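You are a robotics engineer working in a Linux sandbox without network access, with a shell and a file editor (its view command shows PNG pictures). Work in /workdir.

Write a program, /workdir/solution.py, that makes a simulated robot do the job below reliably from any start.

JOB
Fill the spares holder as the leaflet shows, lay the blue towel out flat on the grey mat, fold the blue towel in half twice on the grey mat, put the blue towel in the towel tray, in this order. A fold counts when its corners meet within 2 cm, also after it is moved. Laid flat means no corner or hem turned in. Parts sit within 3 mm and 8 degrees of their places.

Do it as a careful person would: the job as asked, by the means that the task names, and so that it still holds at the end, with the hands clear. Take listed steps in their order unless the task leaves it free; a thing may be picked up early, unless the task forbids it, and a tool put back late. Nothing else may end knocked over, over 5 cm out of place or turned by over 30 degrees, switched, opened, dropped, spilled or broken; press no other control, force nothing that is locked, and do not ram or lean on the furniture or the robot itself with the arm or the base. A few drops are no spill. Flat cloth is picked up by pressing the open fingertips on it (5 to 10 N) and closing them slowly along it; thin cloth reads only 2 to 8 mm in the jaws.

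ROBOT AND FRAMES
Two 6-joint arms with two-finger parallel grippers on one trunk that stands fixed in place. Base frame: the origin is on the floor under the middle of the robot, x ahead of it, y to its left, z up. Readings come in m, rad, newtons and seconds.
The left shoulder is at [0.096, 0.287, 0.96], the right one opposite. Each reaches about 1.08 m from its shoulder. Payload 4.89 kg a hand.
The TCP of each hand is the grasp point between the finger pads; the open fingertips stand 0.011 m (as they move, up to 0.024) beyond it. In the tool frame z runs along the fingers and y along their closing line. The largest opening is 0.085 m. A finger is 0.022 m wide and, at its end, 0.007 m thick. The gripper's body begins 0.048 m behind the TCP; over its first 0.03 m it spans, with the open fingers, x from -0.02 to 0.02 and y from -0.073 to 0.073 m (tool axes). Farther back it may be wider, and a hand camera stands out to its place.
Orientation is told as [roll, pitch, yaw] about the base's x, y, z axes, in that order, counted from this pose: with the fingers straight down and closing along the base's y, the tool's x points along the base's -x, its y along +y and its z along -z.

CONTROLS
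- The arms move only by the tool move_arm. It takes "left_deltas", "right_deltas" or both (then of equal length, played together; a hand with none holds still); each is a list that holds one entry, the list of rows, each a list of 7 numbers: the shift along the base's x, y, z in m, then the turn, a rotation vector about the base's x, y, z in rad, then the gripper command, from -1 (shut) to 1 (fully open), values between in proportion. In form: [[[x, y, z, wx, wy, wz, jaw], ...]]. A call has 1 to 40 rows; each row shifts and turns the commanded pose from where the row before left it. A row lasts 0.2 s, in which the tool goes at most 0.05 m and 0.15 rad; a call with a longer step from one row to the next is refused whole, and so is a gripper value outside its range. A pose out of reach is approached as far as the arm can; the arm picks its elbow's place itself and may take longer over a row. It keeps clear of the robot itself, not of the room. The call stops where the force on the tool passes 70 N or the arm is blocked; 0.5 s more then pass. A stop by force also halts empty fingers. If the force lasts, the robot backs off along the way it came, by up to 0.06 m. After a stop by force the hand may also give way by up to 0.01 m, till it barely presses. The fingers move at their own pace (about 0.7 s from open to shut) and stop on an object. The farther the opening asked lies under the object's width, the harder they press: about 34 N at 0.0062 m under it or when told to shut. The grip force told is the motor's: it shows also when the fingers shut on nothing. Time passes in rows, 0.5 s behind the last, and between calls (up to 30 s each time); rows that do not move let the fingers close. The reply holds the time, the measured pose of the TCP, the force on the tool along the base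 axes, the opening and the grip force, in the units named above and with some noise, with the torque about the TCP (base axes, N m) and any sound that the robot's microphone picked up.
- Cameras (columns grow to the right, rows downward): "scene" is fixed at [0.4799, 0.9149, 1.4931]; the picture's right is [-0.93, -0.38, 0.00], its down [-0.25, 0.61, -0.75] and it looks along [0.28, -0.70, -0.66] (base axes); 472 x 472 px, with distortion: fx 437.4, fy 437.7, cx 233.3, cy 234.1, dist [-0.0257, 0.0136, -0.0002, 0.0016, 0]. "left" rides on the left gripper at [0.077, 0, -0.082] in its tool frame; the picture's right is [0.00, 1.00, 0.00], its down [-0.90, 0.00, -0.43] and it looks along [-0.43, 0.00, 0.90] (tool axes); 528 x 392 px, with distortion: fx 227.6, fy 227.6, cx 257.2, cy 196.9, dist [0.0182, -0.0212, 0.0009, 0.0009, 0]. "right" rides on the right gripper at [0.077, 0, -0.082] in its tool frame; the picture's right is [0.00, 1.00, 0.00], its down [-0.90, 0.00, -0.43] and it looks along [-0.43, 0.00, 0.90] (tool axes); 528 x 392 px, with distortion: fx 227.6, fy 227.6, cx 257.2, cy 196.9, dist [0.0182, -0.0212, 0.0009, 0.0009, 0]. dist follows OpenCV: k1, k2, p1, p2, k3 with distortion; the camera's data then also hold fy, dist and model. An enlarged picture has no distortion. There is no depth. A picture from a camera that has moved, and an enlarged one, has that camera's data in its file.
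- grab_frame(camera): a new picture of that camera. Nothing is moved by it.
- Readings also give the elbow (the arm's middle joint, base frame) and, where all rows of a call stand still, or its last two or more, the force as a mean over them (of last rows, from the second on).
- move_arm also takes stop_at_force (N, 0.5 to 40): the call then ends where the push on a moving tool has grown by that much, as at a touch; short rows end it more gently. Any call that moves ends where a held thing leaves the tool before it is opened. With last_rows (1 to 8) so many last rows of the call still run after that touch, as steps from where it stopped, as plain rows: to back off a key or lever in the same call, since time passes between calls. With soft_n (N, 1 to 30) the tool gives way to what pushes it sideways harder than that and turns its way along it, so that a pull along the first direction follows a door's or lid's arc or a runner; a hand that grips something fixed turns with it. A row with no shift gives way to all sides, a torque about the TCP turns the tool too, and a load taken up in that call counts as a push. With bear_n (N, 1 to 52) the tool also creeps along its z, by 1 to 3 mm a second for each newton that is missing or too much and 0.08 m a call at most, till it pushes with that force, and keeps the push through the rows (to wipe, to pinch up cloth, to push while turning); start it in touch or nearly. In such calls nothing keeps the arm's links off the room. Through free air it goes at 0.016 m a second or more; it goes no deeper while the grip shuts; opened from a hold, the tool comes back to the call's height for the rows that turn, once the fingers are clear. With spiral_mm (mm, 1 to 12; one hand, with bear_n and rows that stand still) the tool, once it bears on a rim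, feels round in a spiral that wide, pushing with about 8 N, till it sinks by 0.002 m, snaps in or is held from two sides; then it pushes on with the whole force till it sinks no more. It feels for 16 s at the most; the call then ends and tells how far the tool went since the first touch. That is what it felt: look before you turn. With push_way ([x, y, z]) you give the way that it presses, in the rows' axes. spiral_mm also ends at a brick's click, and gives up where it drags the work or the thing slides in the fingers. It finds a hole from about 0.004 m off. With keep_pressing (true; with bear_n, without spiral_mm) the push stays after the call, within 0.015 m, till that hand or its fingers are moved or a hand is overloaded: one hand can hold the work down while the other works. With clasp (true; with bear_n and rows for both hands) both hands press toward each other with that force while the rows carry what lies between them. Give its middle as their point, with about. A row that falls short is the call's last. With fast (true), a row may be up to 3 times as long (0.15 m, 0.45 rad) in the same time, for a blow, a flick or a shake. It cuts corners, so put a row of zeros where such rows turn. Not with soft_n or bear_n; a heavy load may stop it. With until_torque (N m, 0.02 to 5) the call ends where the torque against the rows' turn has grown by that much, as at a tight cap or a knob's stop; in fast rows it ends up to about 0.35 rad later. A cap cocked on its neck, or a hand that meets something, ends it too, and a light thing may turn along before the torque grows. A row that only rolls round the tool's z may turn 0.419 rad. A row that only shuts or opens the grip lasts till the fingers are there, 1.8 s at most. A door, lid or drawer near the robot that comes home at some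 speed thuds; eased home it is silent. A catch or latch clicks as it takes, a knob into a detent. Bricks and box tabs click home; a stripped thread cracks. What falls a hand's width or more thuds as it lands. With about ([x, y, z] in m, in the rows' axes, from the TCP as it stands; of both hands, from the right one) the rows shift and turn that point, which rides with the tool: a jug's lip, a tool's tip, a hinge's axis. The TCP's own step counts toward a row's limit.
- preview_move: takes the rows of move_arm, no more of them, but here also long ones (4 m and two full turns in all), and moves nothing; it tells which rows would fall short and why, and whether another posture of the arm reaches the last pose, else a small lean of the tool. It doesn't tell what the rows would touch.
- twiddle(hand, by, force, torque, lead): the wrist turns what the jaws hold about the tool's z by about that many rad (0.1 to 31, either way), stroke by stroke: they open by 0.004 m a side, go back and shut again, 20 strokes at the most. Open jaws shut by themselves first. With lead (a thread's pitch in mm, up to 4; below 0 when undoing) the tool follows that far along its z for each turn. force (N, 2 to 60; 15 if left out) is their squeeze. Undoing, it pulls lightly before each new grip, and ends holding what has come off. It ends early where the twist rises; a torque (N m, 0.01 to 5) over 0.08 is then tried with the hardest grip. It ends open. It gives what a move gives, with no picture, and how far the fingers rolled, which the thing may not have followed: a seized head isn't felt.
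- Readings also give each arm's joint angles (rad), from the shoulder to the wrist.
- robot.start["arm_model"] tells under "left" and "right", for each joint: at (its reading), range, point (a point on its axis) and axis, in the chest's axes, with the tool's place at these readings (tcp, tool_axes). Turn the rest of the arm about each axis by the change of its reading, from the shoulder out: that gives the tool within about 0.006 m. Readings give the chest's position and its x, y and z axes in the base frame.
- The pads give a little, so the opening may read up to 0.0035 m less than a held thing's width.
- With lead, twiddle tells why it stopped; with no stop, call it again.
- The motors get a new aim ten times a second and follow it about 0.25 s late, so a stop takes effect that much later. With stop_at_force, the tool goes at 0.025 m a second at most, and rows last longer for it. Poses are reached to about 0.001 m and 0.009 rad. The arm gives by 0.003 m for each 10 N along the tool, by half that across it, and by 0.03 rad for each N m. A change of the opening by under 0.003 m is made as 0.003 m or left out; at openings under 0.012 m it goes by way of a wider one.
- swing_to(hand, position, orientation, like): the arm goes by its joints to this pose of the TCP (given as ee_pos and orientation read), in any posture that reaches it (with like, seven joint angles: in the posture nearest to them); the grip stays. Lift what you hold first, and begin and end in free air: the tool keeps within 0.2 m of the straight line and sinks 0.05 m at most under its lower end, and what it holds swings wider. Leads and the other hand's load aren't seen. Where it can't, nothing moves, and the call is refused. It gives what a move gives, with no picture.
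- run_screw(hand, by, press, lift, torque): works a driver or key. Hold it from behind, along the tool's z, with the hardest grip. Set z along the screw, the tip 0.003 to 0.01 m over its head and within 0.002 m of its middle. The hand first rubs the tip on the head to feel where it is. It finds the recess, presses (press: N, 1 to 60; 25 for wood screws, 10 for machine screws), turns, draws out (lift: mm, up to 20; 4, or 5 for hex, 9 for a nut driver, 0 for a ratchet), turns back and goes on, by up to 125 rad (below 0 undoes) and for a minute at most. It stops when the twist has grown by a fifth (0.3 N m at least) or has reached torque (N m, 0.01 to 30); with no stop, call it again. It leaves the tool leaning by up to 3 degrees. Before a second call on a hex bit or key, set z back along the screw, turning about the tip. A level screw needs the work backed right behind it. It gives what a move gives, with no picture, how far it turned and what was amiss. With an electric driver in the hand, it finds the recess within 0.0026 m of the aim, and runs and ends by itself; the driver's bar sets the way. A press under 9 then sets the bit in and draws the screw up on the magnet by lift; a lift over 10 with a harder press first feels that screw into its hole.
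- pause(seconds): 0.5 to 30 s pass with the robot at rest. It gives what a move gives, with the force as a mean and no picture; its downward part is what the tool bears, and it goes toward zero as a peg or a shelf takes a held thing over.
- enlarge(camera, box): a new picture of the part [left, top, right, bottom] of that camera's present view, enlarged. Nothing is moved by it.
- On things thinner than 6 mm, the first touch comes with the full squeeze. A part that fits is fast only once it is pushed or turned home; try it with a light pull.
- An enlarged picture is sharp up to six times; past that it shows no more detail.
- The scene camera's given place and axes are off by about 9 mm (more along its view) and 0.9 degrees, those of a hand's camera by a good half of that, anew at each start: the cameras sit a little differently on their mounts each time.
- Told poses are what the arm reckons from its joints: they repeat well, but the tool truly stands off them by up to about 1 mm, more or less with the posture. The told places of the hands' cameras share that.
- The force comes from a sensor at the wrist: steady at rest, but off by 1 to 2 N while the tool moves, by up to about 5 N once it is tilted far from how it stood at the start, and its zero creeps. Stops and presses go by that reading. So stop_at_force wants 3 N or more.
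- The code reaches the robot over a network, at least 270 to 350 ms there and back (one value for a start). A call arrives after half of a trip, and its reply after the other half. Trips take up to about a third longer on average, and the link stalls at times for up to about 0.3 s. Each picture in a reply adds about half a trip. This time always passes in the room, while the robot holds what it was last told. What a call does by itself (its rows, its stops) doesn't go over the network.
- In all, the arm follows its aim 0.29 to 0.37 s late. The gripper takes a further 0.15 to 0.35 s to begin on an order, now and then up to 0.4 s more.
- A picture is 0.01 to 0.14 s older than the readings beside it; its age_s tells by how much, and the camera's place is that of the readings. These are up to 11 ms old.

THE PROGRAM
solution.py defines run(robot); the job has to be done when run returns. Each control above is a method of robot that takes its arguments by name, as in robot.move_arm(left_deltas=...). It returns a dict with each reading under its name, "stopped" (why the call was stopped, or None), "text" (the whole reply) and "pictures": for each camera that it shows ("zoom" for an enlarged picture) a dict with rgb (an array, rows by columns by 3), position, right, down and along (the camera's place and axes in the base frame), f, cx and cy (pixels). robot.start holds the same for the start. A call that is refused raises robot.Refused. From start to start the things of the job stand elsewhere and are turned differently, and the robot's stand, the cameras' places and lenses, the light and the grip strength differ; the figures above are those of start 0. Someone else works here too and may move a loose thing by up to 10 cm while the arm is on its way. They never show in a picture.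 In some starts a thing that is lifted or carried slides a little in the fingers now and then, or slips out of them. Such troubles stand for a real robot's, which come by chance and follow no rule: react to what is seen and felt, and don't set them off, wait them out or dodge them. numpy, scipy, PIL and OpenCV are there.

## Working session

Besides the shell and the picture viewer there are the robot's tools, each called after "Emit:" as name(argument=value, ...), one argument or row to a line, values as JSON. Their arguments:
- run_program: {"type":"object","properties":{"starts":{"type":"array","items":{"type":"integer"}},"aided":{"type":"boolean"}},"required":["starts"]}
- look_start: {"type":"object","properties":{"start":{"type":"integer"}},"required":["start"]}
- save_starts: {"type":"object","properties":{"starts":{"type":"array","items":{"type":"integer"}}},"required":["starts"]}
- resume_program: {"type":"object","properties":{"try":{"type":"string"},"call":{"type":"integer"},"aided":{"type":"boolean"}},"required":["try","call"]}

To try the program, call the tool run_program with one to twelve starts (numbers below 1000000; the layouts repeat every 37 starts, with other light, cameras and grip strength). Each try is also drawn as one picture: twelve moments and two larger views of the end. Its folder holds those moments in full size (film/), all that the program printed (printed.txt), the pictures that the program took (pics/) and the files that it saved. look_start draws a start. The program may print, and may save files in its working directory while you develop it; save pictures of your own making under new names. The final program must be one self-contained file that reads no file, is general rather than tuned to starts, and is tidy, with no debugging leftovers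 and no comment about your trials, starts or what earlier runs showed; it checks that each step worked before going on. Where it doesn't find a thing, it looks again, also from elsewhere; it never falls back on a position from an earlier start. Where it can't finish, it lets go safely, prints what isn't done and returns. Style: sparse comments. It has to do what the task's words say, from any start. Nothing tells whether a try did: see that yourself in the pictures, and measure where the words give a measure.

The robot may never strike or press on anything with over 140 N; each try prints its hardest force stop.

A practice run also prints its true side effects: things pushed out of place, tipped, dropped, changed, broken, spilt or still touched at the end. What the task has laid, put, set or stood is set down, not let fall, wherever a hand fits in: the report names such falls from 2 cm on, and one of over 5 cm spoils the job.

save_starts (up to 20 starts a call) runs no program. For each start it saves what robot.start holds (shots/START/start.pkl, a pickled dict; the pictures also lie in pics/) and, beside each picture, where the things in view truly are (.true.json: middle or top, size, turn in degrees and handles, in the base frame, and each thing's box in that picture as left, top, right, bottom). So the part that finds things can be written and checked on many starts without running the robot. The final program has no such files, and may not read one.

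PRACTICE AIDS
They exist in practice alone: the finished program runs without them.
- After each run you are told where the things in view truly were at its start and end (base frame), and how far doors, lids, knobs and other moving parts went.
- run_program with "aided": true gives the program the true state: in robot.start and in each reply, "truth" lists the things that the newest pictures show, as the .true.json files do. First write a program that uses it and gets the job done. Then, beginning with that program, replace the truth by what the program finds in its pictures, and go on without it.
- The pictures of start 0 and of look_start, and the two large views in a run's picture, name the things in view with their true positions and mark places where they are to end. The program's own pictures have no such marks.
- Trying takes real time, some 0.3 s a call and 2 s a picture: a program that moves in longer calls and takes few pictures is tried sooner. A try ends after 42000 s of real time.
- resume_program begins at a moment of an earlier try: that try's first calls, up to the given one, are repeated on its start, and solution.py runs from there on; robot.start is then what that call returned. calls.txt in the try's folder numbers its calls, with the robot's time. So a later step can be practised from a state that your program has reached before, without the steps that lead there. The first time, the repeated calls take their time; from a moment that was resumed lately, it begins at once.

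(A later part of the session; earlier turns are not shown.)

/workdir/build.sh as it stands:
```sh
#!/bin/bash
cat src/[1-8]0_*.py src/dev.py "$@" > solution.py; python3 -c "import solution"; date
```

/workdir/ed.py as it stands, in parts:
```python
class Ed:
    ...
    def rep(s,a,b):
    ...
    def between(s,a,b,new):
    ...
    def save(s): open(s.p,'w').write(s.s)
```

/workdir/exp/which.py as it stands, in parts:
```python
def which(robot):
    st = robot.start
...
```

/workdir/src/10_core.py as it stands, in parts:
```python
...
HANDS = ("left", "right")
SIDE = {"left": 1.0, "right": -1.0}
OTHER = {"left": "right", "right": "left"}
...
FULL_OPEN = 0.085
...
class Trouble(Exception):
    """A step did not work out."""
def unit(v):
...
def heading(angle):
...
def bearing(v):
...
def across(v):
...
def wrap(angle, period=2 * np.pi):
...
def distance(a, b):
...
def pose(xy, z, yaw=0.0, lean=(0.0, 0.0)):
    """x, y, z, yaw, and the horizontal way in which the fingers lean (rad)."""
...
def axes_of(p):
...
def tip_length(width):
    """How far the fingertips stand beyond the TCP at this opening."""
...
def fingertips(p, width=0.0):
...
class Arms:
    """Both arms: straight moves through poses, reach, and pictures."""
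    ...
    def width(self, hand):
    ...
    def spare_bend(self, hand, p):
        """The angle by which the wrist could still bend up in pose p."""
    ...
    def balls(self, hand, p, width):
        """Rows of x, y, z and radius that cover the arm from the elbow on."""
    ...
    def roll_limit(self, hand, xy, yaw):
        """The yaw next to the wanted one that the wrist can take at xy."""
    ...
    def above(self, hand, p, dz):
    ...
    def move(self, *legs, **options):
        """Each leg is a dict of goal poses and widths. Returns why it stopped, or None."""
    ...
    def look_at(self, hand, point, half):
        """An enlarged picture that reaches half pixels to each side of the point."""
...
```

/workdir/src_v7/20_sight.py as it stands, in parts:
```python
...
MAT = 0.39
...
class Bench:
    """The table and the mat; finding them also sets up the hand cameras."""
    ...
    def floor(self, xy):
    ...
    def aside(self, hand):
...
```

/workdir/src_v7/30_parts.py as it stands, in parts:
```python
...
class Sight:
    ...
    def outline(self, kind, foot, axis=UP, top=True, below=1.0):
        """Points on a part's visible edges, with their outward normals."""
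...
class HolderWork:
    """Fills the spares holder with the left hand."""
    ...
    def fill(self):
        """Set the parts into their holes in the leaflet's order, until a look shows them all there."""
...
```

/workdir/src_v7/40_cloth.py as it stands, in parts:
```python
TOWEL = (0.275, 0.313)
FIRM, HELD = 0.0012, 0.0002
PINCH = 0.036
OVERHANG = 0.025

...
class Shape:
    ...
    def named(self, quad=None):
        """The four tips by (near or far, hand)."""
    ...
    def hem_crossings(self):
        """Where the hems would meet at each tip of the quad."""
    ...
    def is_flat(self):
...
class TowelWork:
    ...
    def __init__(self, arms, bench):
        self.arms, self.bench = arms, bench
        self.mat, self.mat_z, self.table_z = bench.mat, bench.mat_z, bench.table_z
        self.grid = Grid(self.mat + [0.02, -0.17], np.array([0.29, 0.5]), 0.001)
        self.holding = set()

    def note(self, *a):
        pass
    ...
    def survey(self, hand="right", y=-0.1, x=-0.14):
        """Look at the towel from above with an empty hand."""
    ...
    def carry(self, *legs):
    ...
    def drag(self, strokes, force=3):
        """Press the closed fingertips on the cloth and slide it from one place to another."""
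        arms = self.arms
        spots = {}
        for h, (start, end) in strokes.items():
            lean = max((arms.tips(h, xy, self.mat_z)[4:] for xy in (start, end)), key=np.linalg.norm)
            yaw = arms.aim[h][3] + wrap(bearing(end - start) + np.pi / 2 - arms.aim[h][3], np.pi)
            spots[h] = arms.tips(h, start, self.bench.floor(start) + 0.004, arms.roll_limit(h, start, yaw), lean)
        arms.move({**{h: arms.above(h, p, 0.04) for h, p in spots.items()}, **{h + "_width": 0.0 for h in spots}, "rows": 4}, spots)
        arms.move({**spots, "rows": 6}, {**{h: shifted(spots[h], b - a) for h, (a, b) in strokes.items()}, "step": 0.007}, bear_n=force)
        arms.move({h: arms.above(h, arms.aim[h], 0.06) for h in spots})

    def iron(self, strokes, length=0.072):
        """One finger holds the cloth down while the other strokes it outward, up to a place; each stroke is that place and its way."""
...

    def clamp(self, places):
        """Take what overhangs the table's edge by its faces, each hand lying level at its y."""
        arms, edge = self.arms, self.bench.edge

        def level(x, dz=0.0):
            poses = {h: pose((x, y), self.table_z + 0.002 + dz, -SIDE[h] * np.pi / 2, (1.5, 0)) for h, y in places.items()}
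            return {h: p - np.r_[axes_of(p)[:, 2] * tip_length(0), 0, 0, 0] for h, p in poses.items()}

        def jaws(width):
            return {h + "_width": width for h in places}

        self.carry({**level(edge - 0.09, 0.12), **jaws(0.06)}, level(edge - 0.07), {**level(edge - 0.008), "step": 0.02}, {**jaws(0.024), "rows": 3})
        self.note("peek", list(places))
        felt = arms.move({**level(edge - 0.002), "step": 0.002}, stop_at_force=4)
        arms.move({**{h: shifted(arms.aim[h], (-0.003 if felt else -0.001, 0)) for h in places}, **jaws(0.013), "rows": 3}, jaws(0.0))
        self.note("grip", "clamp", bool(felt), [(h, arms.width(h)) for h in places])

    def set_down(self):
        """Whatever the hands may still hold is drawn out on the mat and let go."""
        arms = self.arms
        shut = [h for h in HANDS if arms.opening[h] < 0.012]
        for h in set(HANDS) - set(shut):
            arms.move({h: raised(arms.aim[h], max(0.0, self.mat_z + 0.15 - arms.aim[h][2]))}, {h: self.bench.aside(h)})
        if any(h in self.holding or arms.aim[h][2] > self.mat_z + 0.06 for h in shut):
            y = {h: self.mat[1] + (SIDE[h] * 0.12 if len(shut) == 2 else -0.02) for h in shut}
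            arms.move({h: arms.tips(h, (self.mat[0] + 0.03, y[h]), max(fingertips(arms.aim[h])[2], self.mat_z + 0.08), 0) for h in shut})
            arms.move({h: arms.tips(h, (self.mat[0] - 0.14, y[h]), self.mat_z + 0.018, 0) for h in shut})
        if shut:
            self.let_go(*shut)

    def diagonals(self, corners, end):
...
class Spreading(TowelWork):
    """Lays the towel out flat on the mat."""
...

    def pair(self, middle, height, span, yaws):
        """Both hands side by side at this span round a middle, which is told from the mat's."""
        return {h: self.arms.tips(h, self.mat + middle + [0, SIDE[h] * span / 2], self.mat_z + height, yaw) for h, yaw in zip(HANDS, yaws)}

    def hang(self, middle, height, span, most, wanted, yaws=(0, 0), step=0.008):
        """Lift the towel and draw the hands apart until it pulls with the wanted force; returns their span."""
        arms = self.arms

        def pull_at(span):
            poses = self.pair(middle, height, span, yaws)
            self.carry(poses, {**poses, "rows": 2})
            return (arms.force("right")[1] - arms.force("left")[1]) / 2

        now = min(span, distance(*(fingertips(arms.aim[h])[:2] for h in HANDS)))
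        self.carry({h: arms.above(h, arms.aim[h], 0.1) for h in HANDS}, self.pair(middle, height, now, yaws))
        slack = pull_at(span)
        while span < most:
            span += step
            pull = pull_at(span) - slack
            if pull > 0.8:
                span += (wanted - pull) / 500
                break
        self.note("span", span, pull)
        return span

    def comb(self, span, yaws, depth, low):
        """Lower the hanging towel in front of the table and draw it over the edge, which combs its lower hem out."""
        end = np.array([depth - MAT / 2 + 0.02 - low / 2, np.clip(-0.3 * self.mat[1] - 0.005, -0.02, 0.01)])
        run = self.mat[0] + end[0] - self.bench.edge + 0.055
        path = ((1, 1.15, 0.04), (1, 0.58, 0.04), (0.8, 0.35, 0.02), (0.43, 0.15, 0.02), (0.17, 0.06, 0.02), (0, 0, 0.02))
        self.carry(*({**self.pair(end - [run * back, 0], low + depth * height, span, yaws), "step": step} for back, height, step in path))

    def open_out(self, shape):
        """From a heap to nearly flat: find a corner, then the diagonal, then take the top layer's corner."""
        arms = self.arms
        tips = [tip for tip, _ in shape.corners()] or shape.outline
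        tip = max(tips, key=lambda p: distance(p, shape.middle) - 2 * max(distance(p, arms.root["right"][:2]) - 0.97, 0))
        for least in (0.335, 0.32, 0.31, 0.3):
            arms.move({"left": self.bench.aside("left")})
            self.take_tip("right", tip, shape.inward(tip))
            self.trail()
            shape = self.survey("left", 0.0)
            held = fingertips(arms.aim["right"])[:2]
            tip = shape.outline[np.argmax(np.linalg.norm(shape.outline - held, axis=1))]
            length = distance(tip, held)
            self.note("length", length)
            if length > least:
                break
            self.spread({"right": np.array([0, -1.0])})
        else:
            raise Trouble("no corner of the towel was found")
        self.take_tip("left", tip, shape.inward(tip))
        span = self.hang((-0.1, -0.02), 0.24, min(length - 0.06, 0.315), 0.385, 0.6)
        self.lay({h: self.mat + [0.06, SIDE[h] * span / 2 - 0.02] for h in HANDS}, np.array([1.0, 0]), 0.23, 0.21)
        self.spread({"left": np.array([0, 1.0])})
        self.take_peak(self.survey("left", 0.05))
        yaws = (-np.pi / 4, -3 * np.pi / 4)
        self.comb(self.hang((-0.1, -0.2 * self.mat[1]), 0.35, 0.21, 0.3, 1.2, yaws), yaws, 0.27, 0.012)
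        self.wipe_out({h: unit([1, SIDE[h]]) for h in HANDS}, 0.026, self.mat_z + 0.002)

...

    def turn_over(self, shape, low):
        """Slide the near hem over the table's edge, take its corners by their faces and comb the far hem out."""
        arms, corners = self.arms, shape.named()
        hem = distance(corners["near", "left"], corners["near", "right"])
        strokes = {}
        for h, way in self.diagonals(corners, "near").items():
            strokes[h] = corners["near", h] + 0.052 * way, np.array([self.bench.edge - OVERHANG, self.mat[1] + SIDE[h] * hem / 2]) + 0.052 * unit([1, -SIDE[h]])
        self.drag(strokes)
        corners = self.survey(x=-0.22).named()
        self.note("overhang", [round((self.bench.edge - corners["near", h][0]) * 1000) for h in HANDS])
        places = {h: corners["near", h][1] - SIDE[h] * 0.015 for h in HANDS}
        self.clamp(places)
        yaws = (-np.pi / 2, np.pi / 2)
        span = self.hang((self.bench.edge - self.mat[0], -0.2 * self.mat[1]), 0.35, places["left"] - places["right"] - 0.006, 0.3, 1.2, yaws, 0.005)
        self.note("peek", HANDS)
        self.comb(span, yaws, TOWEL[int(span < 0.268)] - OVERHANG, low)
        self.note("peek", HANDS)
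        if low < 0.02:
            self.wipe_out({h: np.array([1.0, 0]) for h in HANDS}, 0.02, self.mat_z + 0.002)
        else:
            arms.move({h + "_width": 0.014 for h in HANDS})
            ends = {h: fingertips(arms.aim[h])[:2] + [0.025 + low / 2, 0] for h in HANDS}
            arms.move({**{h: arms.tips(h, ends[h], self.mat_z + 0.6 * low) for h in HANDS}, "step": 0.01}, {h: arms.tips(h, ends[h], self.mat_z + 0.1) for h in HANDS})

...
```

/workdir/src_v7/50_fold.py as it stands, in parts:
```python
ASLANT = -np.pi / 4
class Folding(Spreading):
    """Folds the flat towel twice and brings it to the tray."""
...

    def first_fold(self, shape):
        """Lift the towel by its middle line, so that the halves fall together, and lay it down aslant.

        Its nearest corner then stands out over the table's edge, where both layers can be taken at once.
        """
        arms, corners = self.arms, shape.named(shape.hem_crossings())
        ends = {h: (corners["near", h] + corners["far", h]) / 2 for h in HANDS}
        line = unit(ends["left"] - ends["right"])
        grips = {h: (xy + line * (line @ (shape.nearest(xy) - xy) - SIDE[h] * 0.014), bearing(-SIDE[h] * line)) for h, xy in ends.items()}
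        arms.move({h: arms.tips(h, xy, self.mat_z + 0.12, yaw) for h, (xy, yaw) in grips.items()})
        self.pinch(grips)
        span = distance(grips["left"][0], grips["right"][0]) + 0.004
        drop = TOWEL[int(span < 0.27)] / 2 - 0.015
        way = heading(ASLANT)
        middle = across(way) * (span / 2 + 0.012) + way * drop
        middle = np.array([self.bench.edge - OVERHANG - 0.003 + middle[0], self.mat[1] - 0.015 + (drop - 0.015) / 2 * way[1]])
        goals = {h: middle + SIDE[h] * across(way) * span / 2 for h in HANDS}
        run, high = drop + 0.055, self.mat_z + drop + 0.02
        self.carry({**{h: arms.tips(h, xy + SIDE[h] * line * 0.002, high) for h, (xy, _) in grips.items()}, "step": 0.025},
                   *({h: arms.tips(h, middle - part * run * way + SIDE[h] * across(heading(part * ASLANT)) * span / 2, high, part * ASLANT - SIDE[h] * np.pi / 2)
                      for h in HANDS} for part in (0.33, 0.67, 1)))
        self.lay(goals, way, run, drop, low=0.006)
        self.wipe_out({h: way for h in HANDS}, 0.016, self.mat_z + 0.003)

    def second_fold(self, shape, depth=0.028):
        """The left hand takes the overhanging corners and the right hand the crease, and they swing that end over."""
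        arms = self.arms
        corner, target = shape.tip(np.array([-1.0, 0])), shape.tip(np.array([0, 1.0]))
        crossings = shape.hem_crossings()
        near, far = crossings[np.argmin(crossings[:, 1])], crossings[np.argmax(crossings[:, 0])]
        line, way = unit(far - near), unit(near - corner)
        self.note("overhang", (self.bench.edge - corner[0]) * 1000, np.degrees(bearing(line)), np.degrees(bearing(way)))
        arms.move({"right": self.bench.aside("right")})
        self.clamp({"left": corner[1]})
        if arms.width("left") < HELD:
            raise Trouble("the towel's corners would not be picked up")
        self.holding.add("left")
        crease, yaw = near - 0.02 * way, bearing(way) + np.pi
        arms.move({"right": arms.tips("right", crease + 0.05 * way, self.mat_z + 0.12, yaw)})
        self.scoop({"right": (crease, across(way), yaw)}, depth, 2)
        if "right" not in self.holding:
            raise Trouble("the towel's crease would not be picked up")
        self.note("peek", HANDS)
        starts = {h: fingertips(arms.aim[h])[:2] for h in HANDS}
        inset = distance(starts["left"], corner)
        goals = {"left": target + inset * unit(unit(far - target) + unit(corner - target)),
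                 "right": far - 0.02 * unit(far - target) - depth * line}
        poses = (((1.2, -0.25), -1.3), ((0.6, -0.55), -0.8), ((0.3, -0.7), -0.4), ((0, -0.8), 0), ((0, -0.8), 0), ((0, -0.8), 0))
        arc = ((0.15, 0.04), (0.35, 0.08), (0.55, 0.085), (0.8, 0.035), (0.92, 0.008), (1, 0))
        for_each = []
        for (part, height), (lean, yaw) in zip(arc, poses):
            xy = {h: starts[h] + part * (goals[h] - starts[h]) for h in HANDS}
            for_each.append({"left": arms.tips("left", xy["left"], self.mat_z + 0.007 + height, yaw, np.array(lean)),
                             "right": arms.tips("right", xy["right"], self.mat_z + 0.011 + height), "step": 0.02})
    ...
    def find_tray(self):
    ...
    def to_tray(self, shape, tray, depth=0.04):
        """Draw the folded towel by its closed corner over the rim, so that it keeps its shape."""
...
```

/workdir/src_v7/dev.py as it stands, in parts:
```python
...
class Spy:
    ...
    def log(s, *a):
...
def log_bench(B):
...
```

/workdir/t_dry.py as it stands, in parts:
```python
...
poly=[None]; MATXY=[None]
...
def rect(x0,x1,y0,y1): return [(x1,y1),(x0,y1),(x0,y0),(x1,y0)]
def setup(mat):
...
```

```bash
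cd /workdir; python3 - <<'E'
from ed import Ed
e=Ed('src/40_cloth.py')
e.rep("OVERHANG = 0.025","OVERHANG = 0.017")
e.rep('''            yaw = arms.aim[h][3] + wrap(bearing(end - start) + np.pi / 2 - arms.aim[h][3], np.pi)
            spots[h] = arms.tips(h, start, self.bench.floor(start) + 0.004, arms.roll_limit(h, start, yaw), lean)
''','''            spots[h] = arms.tips(h, start, self.bench.floor(start) + 0.004, 0.0, lean)
''')
e.between('    def clamp(self, places):','    def set_down(self):','''    def clamp(self, places, toe_in=0.0):
        """Take what overhangs the table's edge by its faces, each hand lying nearly level at its y."""
        arms = self.arms

        def level(hand, lean, back, width, dz=0.0):
            p = pose((self.bench.edge, places[hand]), self.table_z + 0.002 + dz, -SIDE[hand] * (np.pi / 2 + toe_in), lean * heading(-SIDE[hand] * toe_in))
            axes = axes_of(p)
            p[1:3] -= axes[1:, 2] * tip_length(0)
            p[0] -= back + axes[0, 2] * tip_length(width) + abs(axes[0, 0]) * 0.011 - abs(axes[0, 1]) * width / 2
            return p

        leans = {h: next((k for k in np.arange(1.45, 1, -0.02) if arms.spare_bend(h, level(h, k, 0.04, 0.056)) > 0.05), 1.0) for h in places}

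        def at(back, width, dz=0.0):
            return {**{h: level(h, k, back, width, dz) for h, k in leans.items()}, **{h + "_width": width for h in places}}

        self.carry(at(0.04, 0.056, 0.1), at(0.04, 0.056), {**at(0.003, 0.056), "step": 0.013}, {**at(0.003, 0.056), "rows": 2},
                   {**at(0.004, 0.013), "gently": True, "rows": 7})
        self.note("peek", list(places))
        felt = arms.move({**at(-0.006, 0.013), "step": 0.001}, stop_at_force=3)
        beyond = min(arms.aim[h][0] - at(0, 0.013)[h][0] for h in places)
        arms.move({**at(0.002 - beyond, 0.013), "rows": 2}, {h + "_width": 0.0 for h in places})
        self.note("grip", "clamp", bool(felt), beyond, [(h, arms.width(h), round(float(leans[h]), 2)) for h in places])
        self.holding |= {h for h in places if arms.width(h) > HELD}
        if set(places) - self.holding:
            raise Trouble("the overhanging corners would not be picked up")

''')
e.rep('''    def comb(self, span, yaws, depth, low):''','''    def comb(self, span, yaws, depth, low):''')
e.rep('''        end = np.array([depth - MAT / 2 + 0.02 - low / 2, np.clip(-0.3 * self.mat[1] - 0.005, -0.02, 0.01)])
''','''        end = np.array([depth - MAT / 2 + 0.022 - low / 2, self.lane])
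''')
e.rep('''        self.holding = set()

    def note''','''        self.lane = float(np.clip(-0.3 * self.mat[1] - 0.005, -0.02, 0.01))
        self.holding = set()

    def note''')
e.rep('''        tips = [tip for tip, _ in shape.corners()] or shape.outline
        tip = max(tips, key=lambda p: distance(p, shape.middle) - 2 * max(distance(p, arms.root["right"][:2]) - 0.97, 0))
''','''        tips = [tip for tip, _ in shape.corners() if not self.awkwardness("right", tip)] or shape.outline
        tip = max(tips, key=lambda p: distance(p, shape.middle) - 3 * self.awkwardness("right", p))
''')
e.rep('''    def open_out(self, shape):''','''    def awkwardness(self, hand, xy):
        """How far a place lies beyond easy reach, toward the table's edge or toward the holder."""
        return max(0, distance(xy, self.arms.root[hand][:2]) - 0.97, self.bench.edge + 0.005 - xy[0], xy[1] - self.mat[1] - 0.17)

    def open_out(self, shape):''')
e.rep('''        self.comb(self.hang((-0.1, -0.2 * self.mat[1]), 0.35, 0.21, 0.3, 1.2, yaws), yaws, 0.27, 0.012)
''','''        span = np.clip(self.span() - 0.012, 0.18, 0.22)
        self.note("apart", self.span())
        self.comb(self.hang((-0.1, self.lane), 0.35, span, 0.3, 1.0, yaws), yaws, 0.27, 0.012)
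''')
e.rep('''        now = min(span, distance(*(fingertips(arms.aim[h])[:2] for h in HANDS)))
        self.carry({h: arms.above(h, arms.aim[h], 0.1) for h in HANDS}, self.pair(middle, height, now, yaws))
''','''        self.carry({h: arms.above(h, arms.aim[h], 0.1) for h in HANDS}, self.pair(middle, height, min(span, self.span()), yaws))
''')
e.rep('''    def pair(self, middle''','''    def span(self):
        return distance(*(fingertips(self.arms.aim[h])[:2] for h in HANDS))

    def pair(self, middle''')
e.between('    def turn_over(self, shape, low):',None,'''    def slide_to_edge(self, shape):
        """Slide the towel till its near corners overhang the table's edge; returns where they are."""
        for _ in range(4):
            corners = shape.named()
            near = {h: corners["near", h] for h in HANDS}
            self.note("overhang", [round((self.bench.edge - near[h][0]) * 1000) for h in HANDS])
            if all(abs(self.bench.edge - OVERHANG - 0.002 - xy[0]) < 0.008 for xy in near.values()):
                return near
            hem = near["left"] - near["right"]
            inward, half = -across(unit(hem)), np.linalg.norm(hem) / 2
            self.drag({h: (xy + 0.064 * inward - SIDE[h] * 0.03 * unit(hem),
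                           np.array([self.bench.edge - OVERHANG + 0.062, self.mat[1] + self.lane + SIDE[h] * (half - 0.03)])) for h, xy in near.items()})
            shape = self.survey(x=-0.22)
        raise Trouble("the towel would not slide to the table's edge")

    def turn_over(self, shape, low=0.04):
        """Take the near corners by their faces, comb the far hem out and lay the towel on its other side."""
        arms = self.arms
        self.clamp({h: xy[1] - SIDE[h] * 0.016 for h, xy in self.slide_to_edge(shape).items()}, 0.2)
        yaws = (-np.pi / 2, np.pi / 2)
        self.carry({h: arms.tips(h, fingertips(arms.aim[h])[:2] + [0.01, 0], self.mat_z + 0.035, yaw, (0.3, 0)) for h, yaw in zip(HANDS, yaws)})
        span = self.hang((self.bench.edge - self.mat[0], self.lane), 0.35, self.span() - 0.004, 0.3, 1.0, yaws, 0.005)
        self.comb(span, yaws, TOWEL[int(span < 0.268)] - OVERHANG + 0.004, low)
        arms.move({h + "_width": 0.014 for h in HANDS})
        self.holding.clear()
        ends = {h: fingertips(arms.aim[h])[:2] + [0.02 + low / 2, 0] for h in HANDS}
        arms.move({**{h: arms.tips(h, ends[h], self.mat_z + 0.6 * low) for h in HANDS}, "step": 0.01}, {h: arms.tips(h, ends[h], self.mat_z + 0.1) for h in HANDS})

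    def on_mat(self, shape):
        return np.abs(shape.outline - self.mat).max() < MAT / 2 + 0.002

    def smooth_near_corners(self, shape):
        """Iron out the near corners that fall short; returns the towel's shape after that."""
        tips, corners = shape.named(), shape.named(shape.hem_crossings())
        strokes = {h: (corners["near", h], -way) for h, way in self.diagonals(corners, "near").items()
                   if (tips["near", h] - corners["near", h]) @ way > 0.008 and corners["near", h][0] > self.bench.edge + 0.015}
        if not strokes:
            return shape
        self.iron(strokes)
        self.note("ironed", list(strokes))
        return self.survey()

    def lay_flat(self, rounds=12, low=0.04):
        turns = 0
        for _ in range(rounds):
            try:
                shape = self.survey()
                if turns and shape.is_flat() and self.on_mat(shape):
                    return shape
                corners = shape.named(shape.hem_crossings())
                hem = corners["near", "left"] - corners["near", "right"]
                if shape.share < 0.7 or turns > 3 or np.linalg.norm(hem) < TOWEL[0] - 0.02 or abs(hem[0]) > 0.6 * hem[1]:
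                    turns = 0
                    self.open_out(shape)
                else:
                    turns += 1
                    self.turn_over(self.smooth_near_corners(shape), low)
                    self.note("turned")
            except Trouble as trouble:
                print("towel:", trouble)
                self.note("trouble", str(trouble))
                self.set_down()
        raise Trouble("the towel is not laid flat")
''').save()
e=Ed('src/50_fold.py')
e.rep("def first_fold(self, shape):","def first_fold(self, shape, overhang):")
e.rep("self.bench.edge - OVERHANG - 0.003 + middle[0]","self.bench.edge - overhang + middle[0]")
e.rep("def second_fold(self, shape, depth=0.028):","def second_fold(self, shape, bend, depth=0.028):")
e.rep('''        if arms.width("left") < HELD:
            raise Trouble("the towel's corners would not be picked up")
        self.holding.add("left")
''','''        held = fingertips(arms.aim["left"])[:2]
        if bend:
            self.carry(*({"left": arms.tips("left", held + [0.005 - 0.003 * k, 0], self.table_z + 0.003, lean=(k, 0))} for k in (0.9, 0.4, -0.15, 0.4, 0.8, 1.1)))
''')
e.rep('inset = distance(starts["left"], corner)','inset = distance(held, corner)')
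e.rep("poses = (((1.2, -0.25), -1.3)","poses = (((1.0, -0.25), -1.3)").save()
E
cat > exp/c26.py <<'E'
def box(F, shape):
    F.arms.robot.log('# box', np.round(sorted(cv2.minAreaRect(shape.outline.astype(np.float32) * 1000)[1])), round(shape.share, 3))
def inspect(F, hand, tip):
    A = F.arms
    A.move({OTHER[hand]: F.bench.aside(OTHER[hand]), hand: A.tips(hand, tip + [0.03, 0], F.mat_z + 0.12, 0.0), hand + '_width': FULL_OPEN})
    A.look_at(hand, np.append(tip, F.mat_z), 130); F.note('inspect')
def folds(A, B, shape, overhang, bend, stage=1):
    F = Folding(A, B)
    try:
        if stage <= 1: F.first_fold(shape, overhang)
        if stage <= 2:
            shape = F.survey(x=-0.22); ref = [shape.tip(np.array(w)) for w in ([-1., 0], [0, 1.])]; F.note('result', 'fold1', ref); box(F, shape)
            F.second_fold(shape, bend)
        tray, view = F.find_tray()
        shape = F.survey(y=0.0); ref = [shape.tip(np.array([0, 1.]))]; F.note('result', 'fold2', ref); box(F, shape)
        inspect(F, 'right', ref[0] + [0, -0.02])
        F.to_tray(shape, tray)
        F.survey(x=-0.02, y=-0.33); F.note('result', 'tray', [tray])
        inspect(F, 'right', tray + [-0.04, 0.05])
    except Trouble as e:
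        print(e); A.robot.log('# trouble folds', e); F.set_down()
E
cat > exp/e26.py <<'E'
def run(robot):
    s = which(robot)
    robot = Spy(robot); A = Arms(robot); B = Bench(A); log_bench(B)
    try:
        try: HolderWork(A, B).fill()
        except Trouble as e: robot.log('# trouble holder', e)
        k = [1,2,3,4,5,6,7,16,17,18,20,21].index(s)
        for cycle in range(2):
            overhang, bend = (0.017, 0.021, 0.026)[k % 3], (k // 3 + cycle) % 2
            robot.log('# variant', s, overhang, bend)
            folds(A, B, Spreading(A, B).lay_flat(6 - cycle), overhang, bend)
            if time.time() - robot.t0 > 1900: break
    except Trouble as e: print(e); robot.log('# trouble end', e)
E
./build.sh exp/which.py exp/c26.py exp/e26.py
cat > t_dry7.py <<'E'
from t_dry import *
for mat in ((0.871,-0.1),(0.871,0.1),(0.871,0),(0.821,0.0),(0.821,-0.1),(0.821,0.1)):
    A,B=setup(mat); S=Spreading(A,B); F=Folding(A,B); print(mat)
    A.robot.thing=lambda n:{'own_corners':[[0,0,0]]*4,'lies_open':1,'top_z':0,'top':[0,0,0]}
    low=[1,None]; bend=[9]; rows0=A.rows
    def rows(legs):
        a0=dict(A.aim); r=rows0(legs)
        for leg in legs:
            for h in HANDS:
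                if h in leg:
                    for f in np.linspace(0,1,6):
                        p=a0[h]+f*(leg[h]-a0[h]); bend[0]=min(bend[0],A.spare_bend(h,p))
                        b=A.balls(h,p,A.opening[h]); b=np.r_[b[:-6],b[-2:]]
                        gap=np.hypot(np.maximum(B.edge-b[:,0],0),np.maximum(b[:,2]-.744,0))-b[:,3]
                        if gap.min()<low[0]: low[:]=gap.min(),(h,int(np.argmin(gap)))
                    a0[h]=leg[h]
        return r
    A.rows=rows
    def att(name,fn):
        low[0]=1; bend[0]=9
        try: fn()
        except Trouble as e: print(name,L,W,'TROUBLE',e)
        if low[0]<0.02: print(name,'low',low)
        if bend[0]<0.03: print(name,'bend',bend)
    for L,W in (TOWEL,TOWEL[::-1]):
        poly[0]=[(0.06,0.0),(-0.15,0.0),(-0.2,-0.42),(-0.02,-0.2)]; tp=S.take_peak
        def peak(sh): poly[0]=[(0.07,0.18),(-0.1,-0.06),(0.07,-0.22)]; tp(S.survey('left',.05))
        S.take_peak=peak; att('open_out',lambda:S.open_out(S.survey())); S.set_down(); S.take_peak=tp
        poly[0]=rect(-.175,L-.175,-W/2-.01,W/2-.01); c=S.survey().named()
        att('iron',lambda:S.iron({h: (c["near", h], -way) for h, way in S.diagonals(c, "near").items()}))
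        d0=S.drag
        def drag(s): d0(s); poly[0]=rect(-.242,L-.242,-W/2+S.lane,W/2+S.lane)
        S.drag=drag; att('turn',lambda:S.turn_over(S.survey())); S.drag=d0
        poly[0]=rect(-.175,L-.175,-W/2-.01,W/2-.01)
        att('fold1',lambda:F.first_fold(F.survey(),.02))
        w=heading(ASLANT); l=across(w); H=L/2
        N=np.array([-.245,-.707*(W-H)/2-.015]); poly[0]=[N,N+w*H,N+w*H+l*W,N+l*W]
        for b in (0,1): att('fold2',lambda:F.second_fold(F.survey(x=-.22),b)); F.set_down()
        N=N+l*W/2; poly[0]=[N,N+w*H,N+w*H+l*W/2,N+l*W/2]; att('insp',lambda:inspect(F,'right',N+l*W/2+mat)); att('tray',lambda:F.to_tray(F.survey(y=0),F.find_tray()[0])); att('insp',lambda:inspect(F,'right',np.array(mat)+[.11,-.3]))
E
python3 t_dry7.py; grep clamp /tmp/m/log.txt
```

```text
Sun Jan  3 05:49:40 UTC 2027
(0.871, -0.1)
(0.871, 0.1)
(0.871, 0)
(0.821, 0.0)
(0.821, -0.1)
(0.821, 0.1)
# grip 83 clamp False 0.006 [('left', 0.002, 1.15), ('right', 0.002, 1.43)]
# grip 113 clamp False 0.006 [('left', 0.002, 1.45)]
# grip 137 clamp False 0.006 [('left', 0.002, 1.45)]
# grip 255 clamp False 0.006 [('left', 0.002, 1.17), ('right', 0.002, 1.45)]
# grip 292 clamp False 0.006 [('left', 0.002, 1.45)]
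# grip 316 clamp False 0.006 [('left', 0.002, 1.45)]
```

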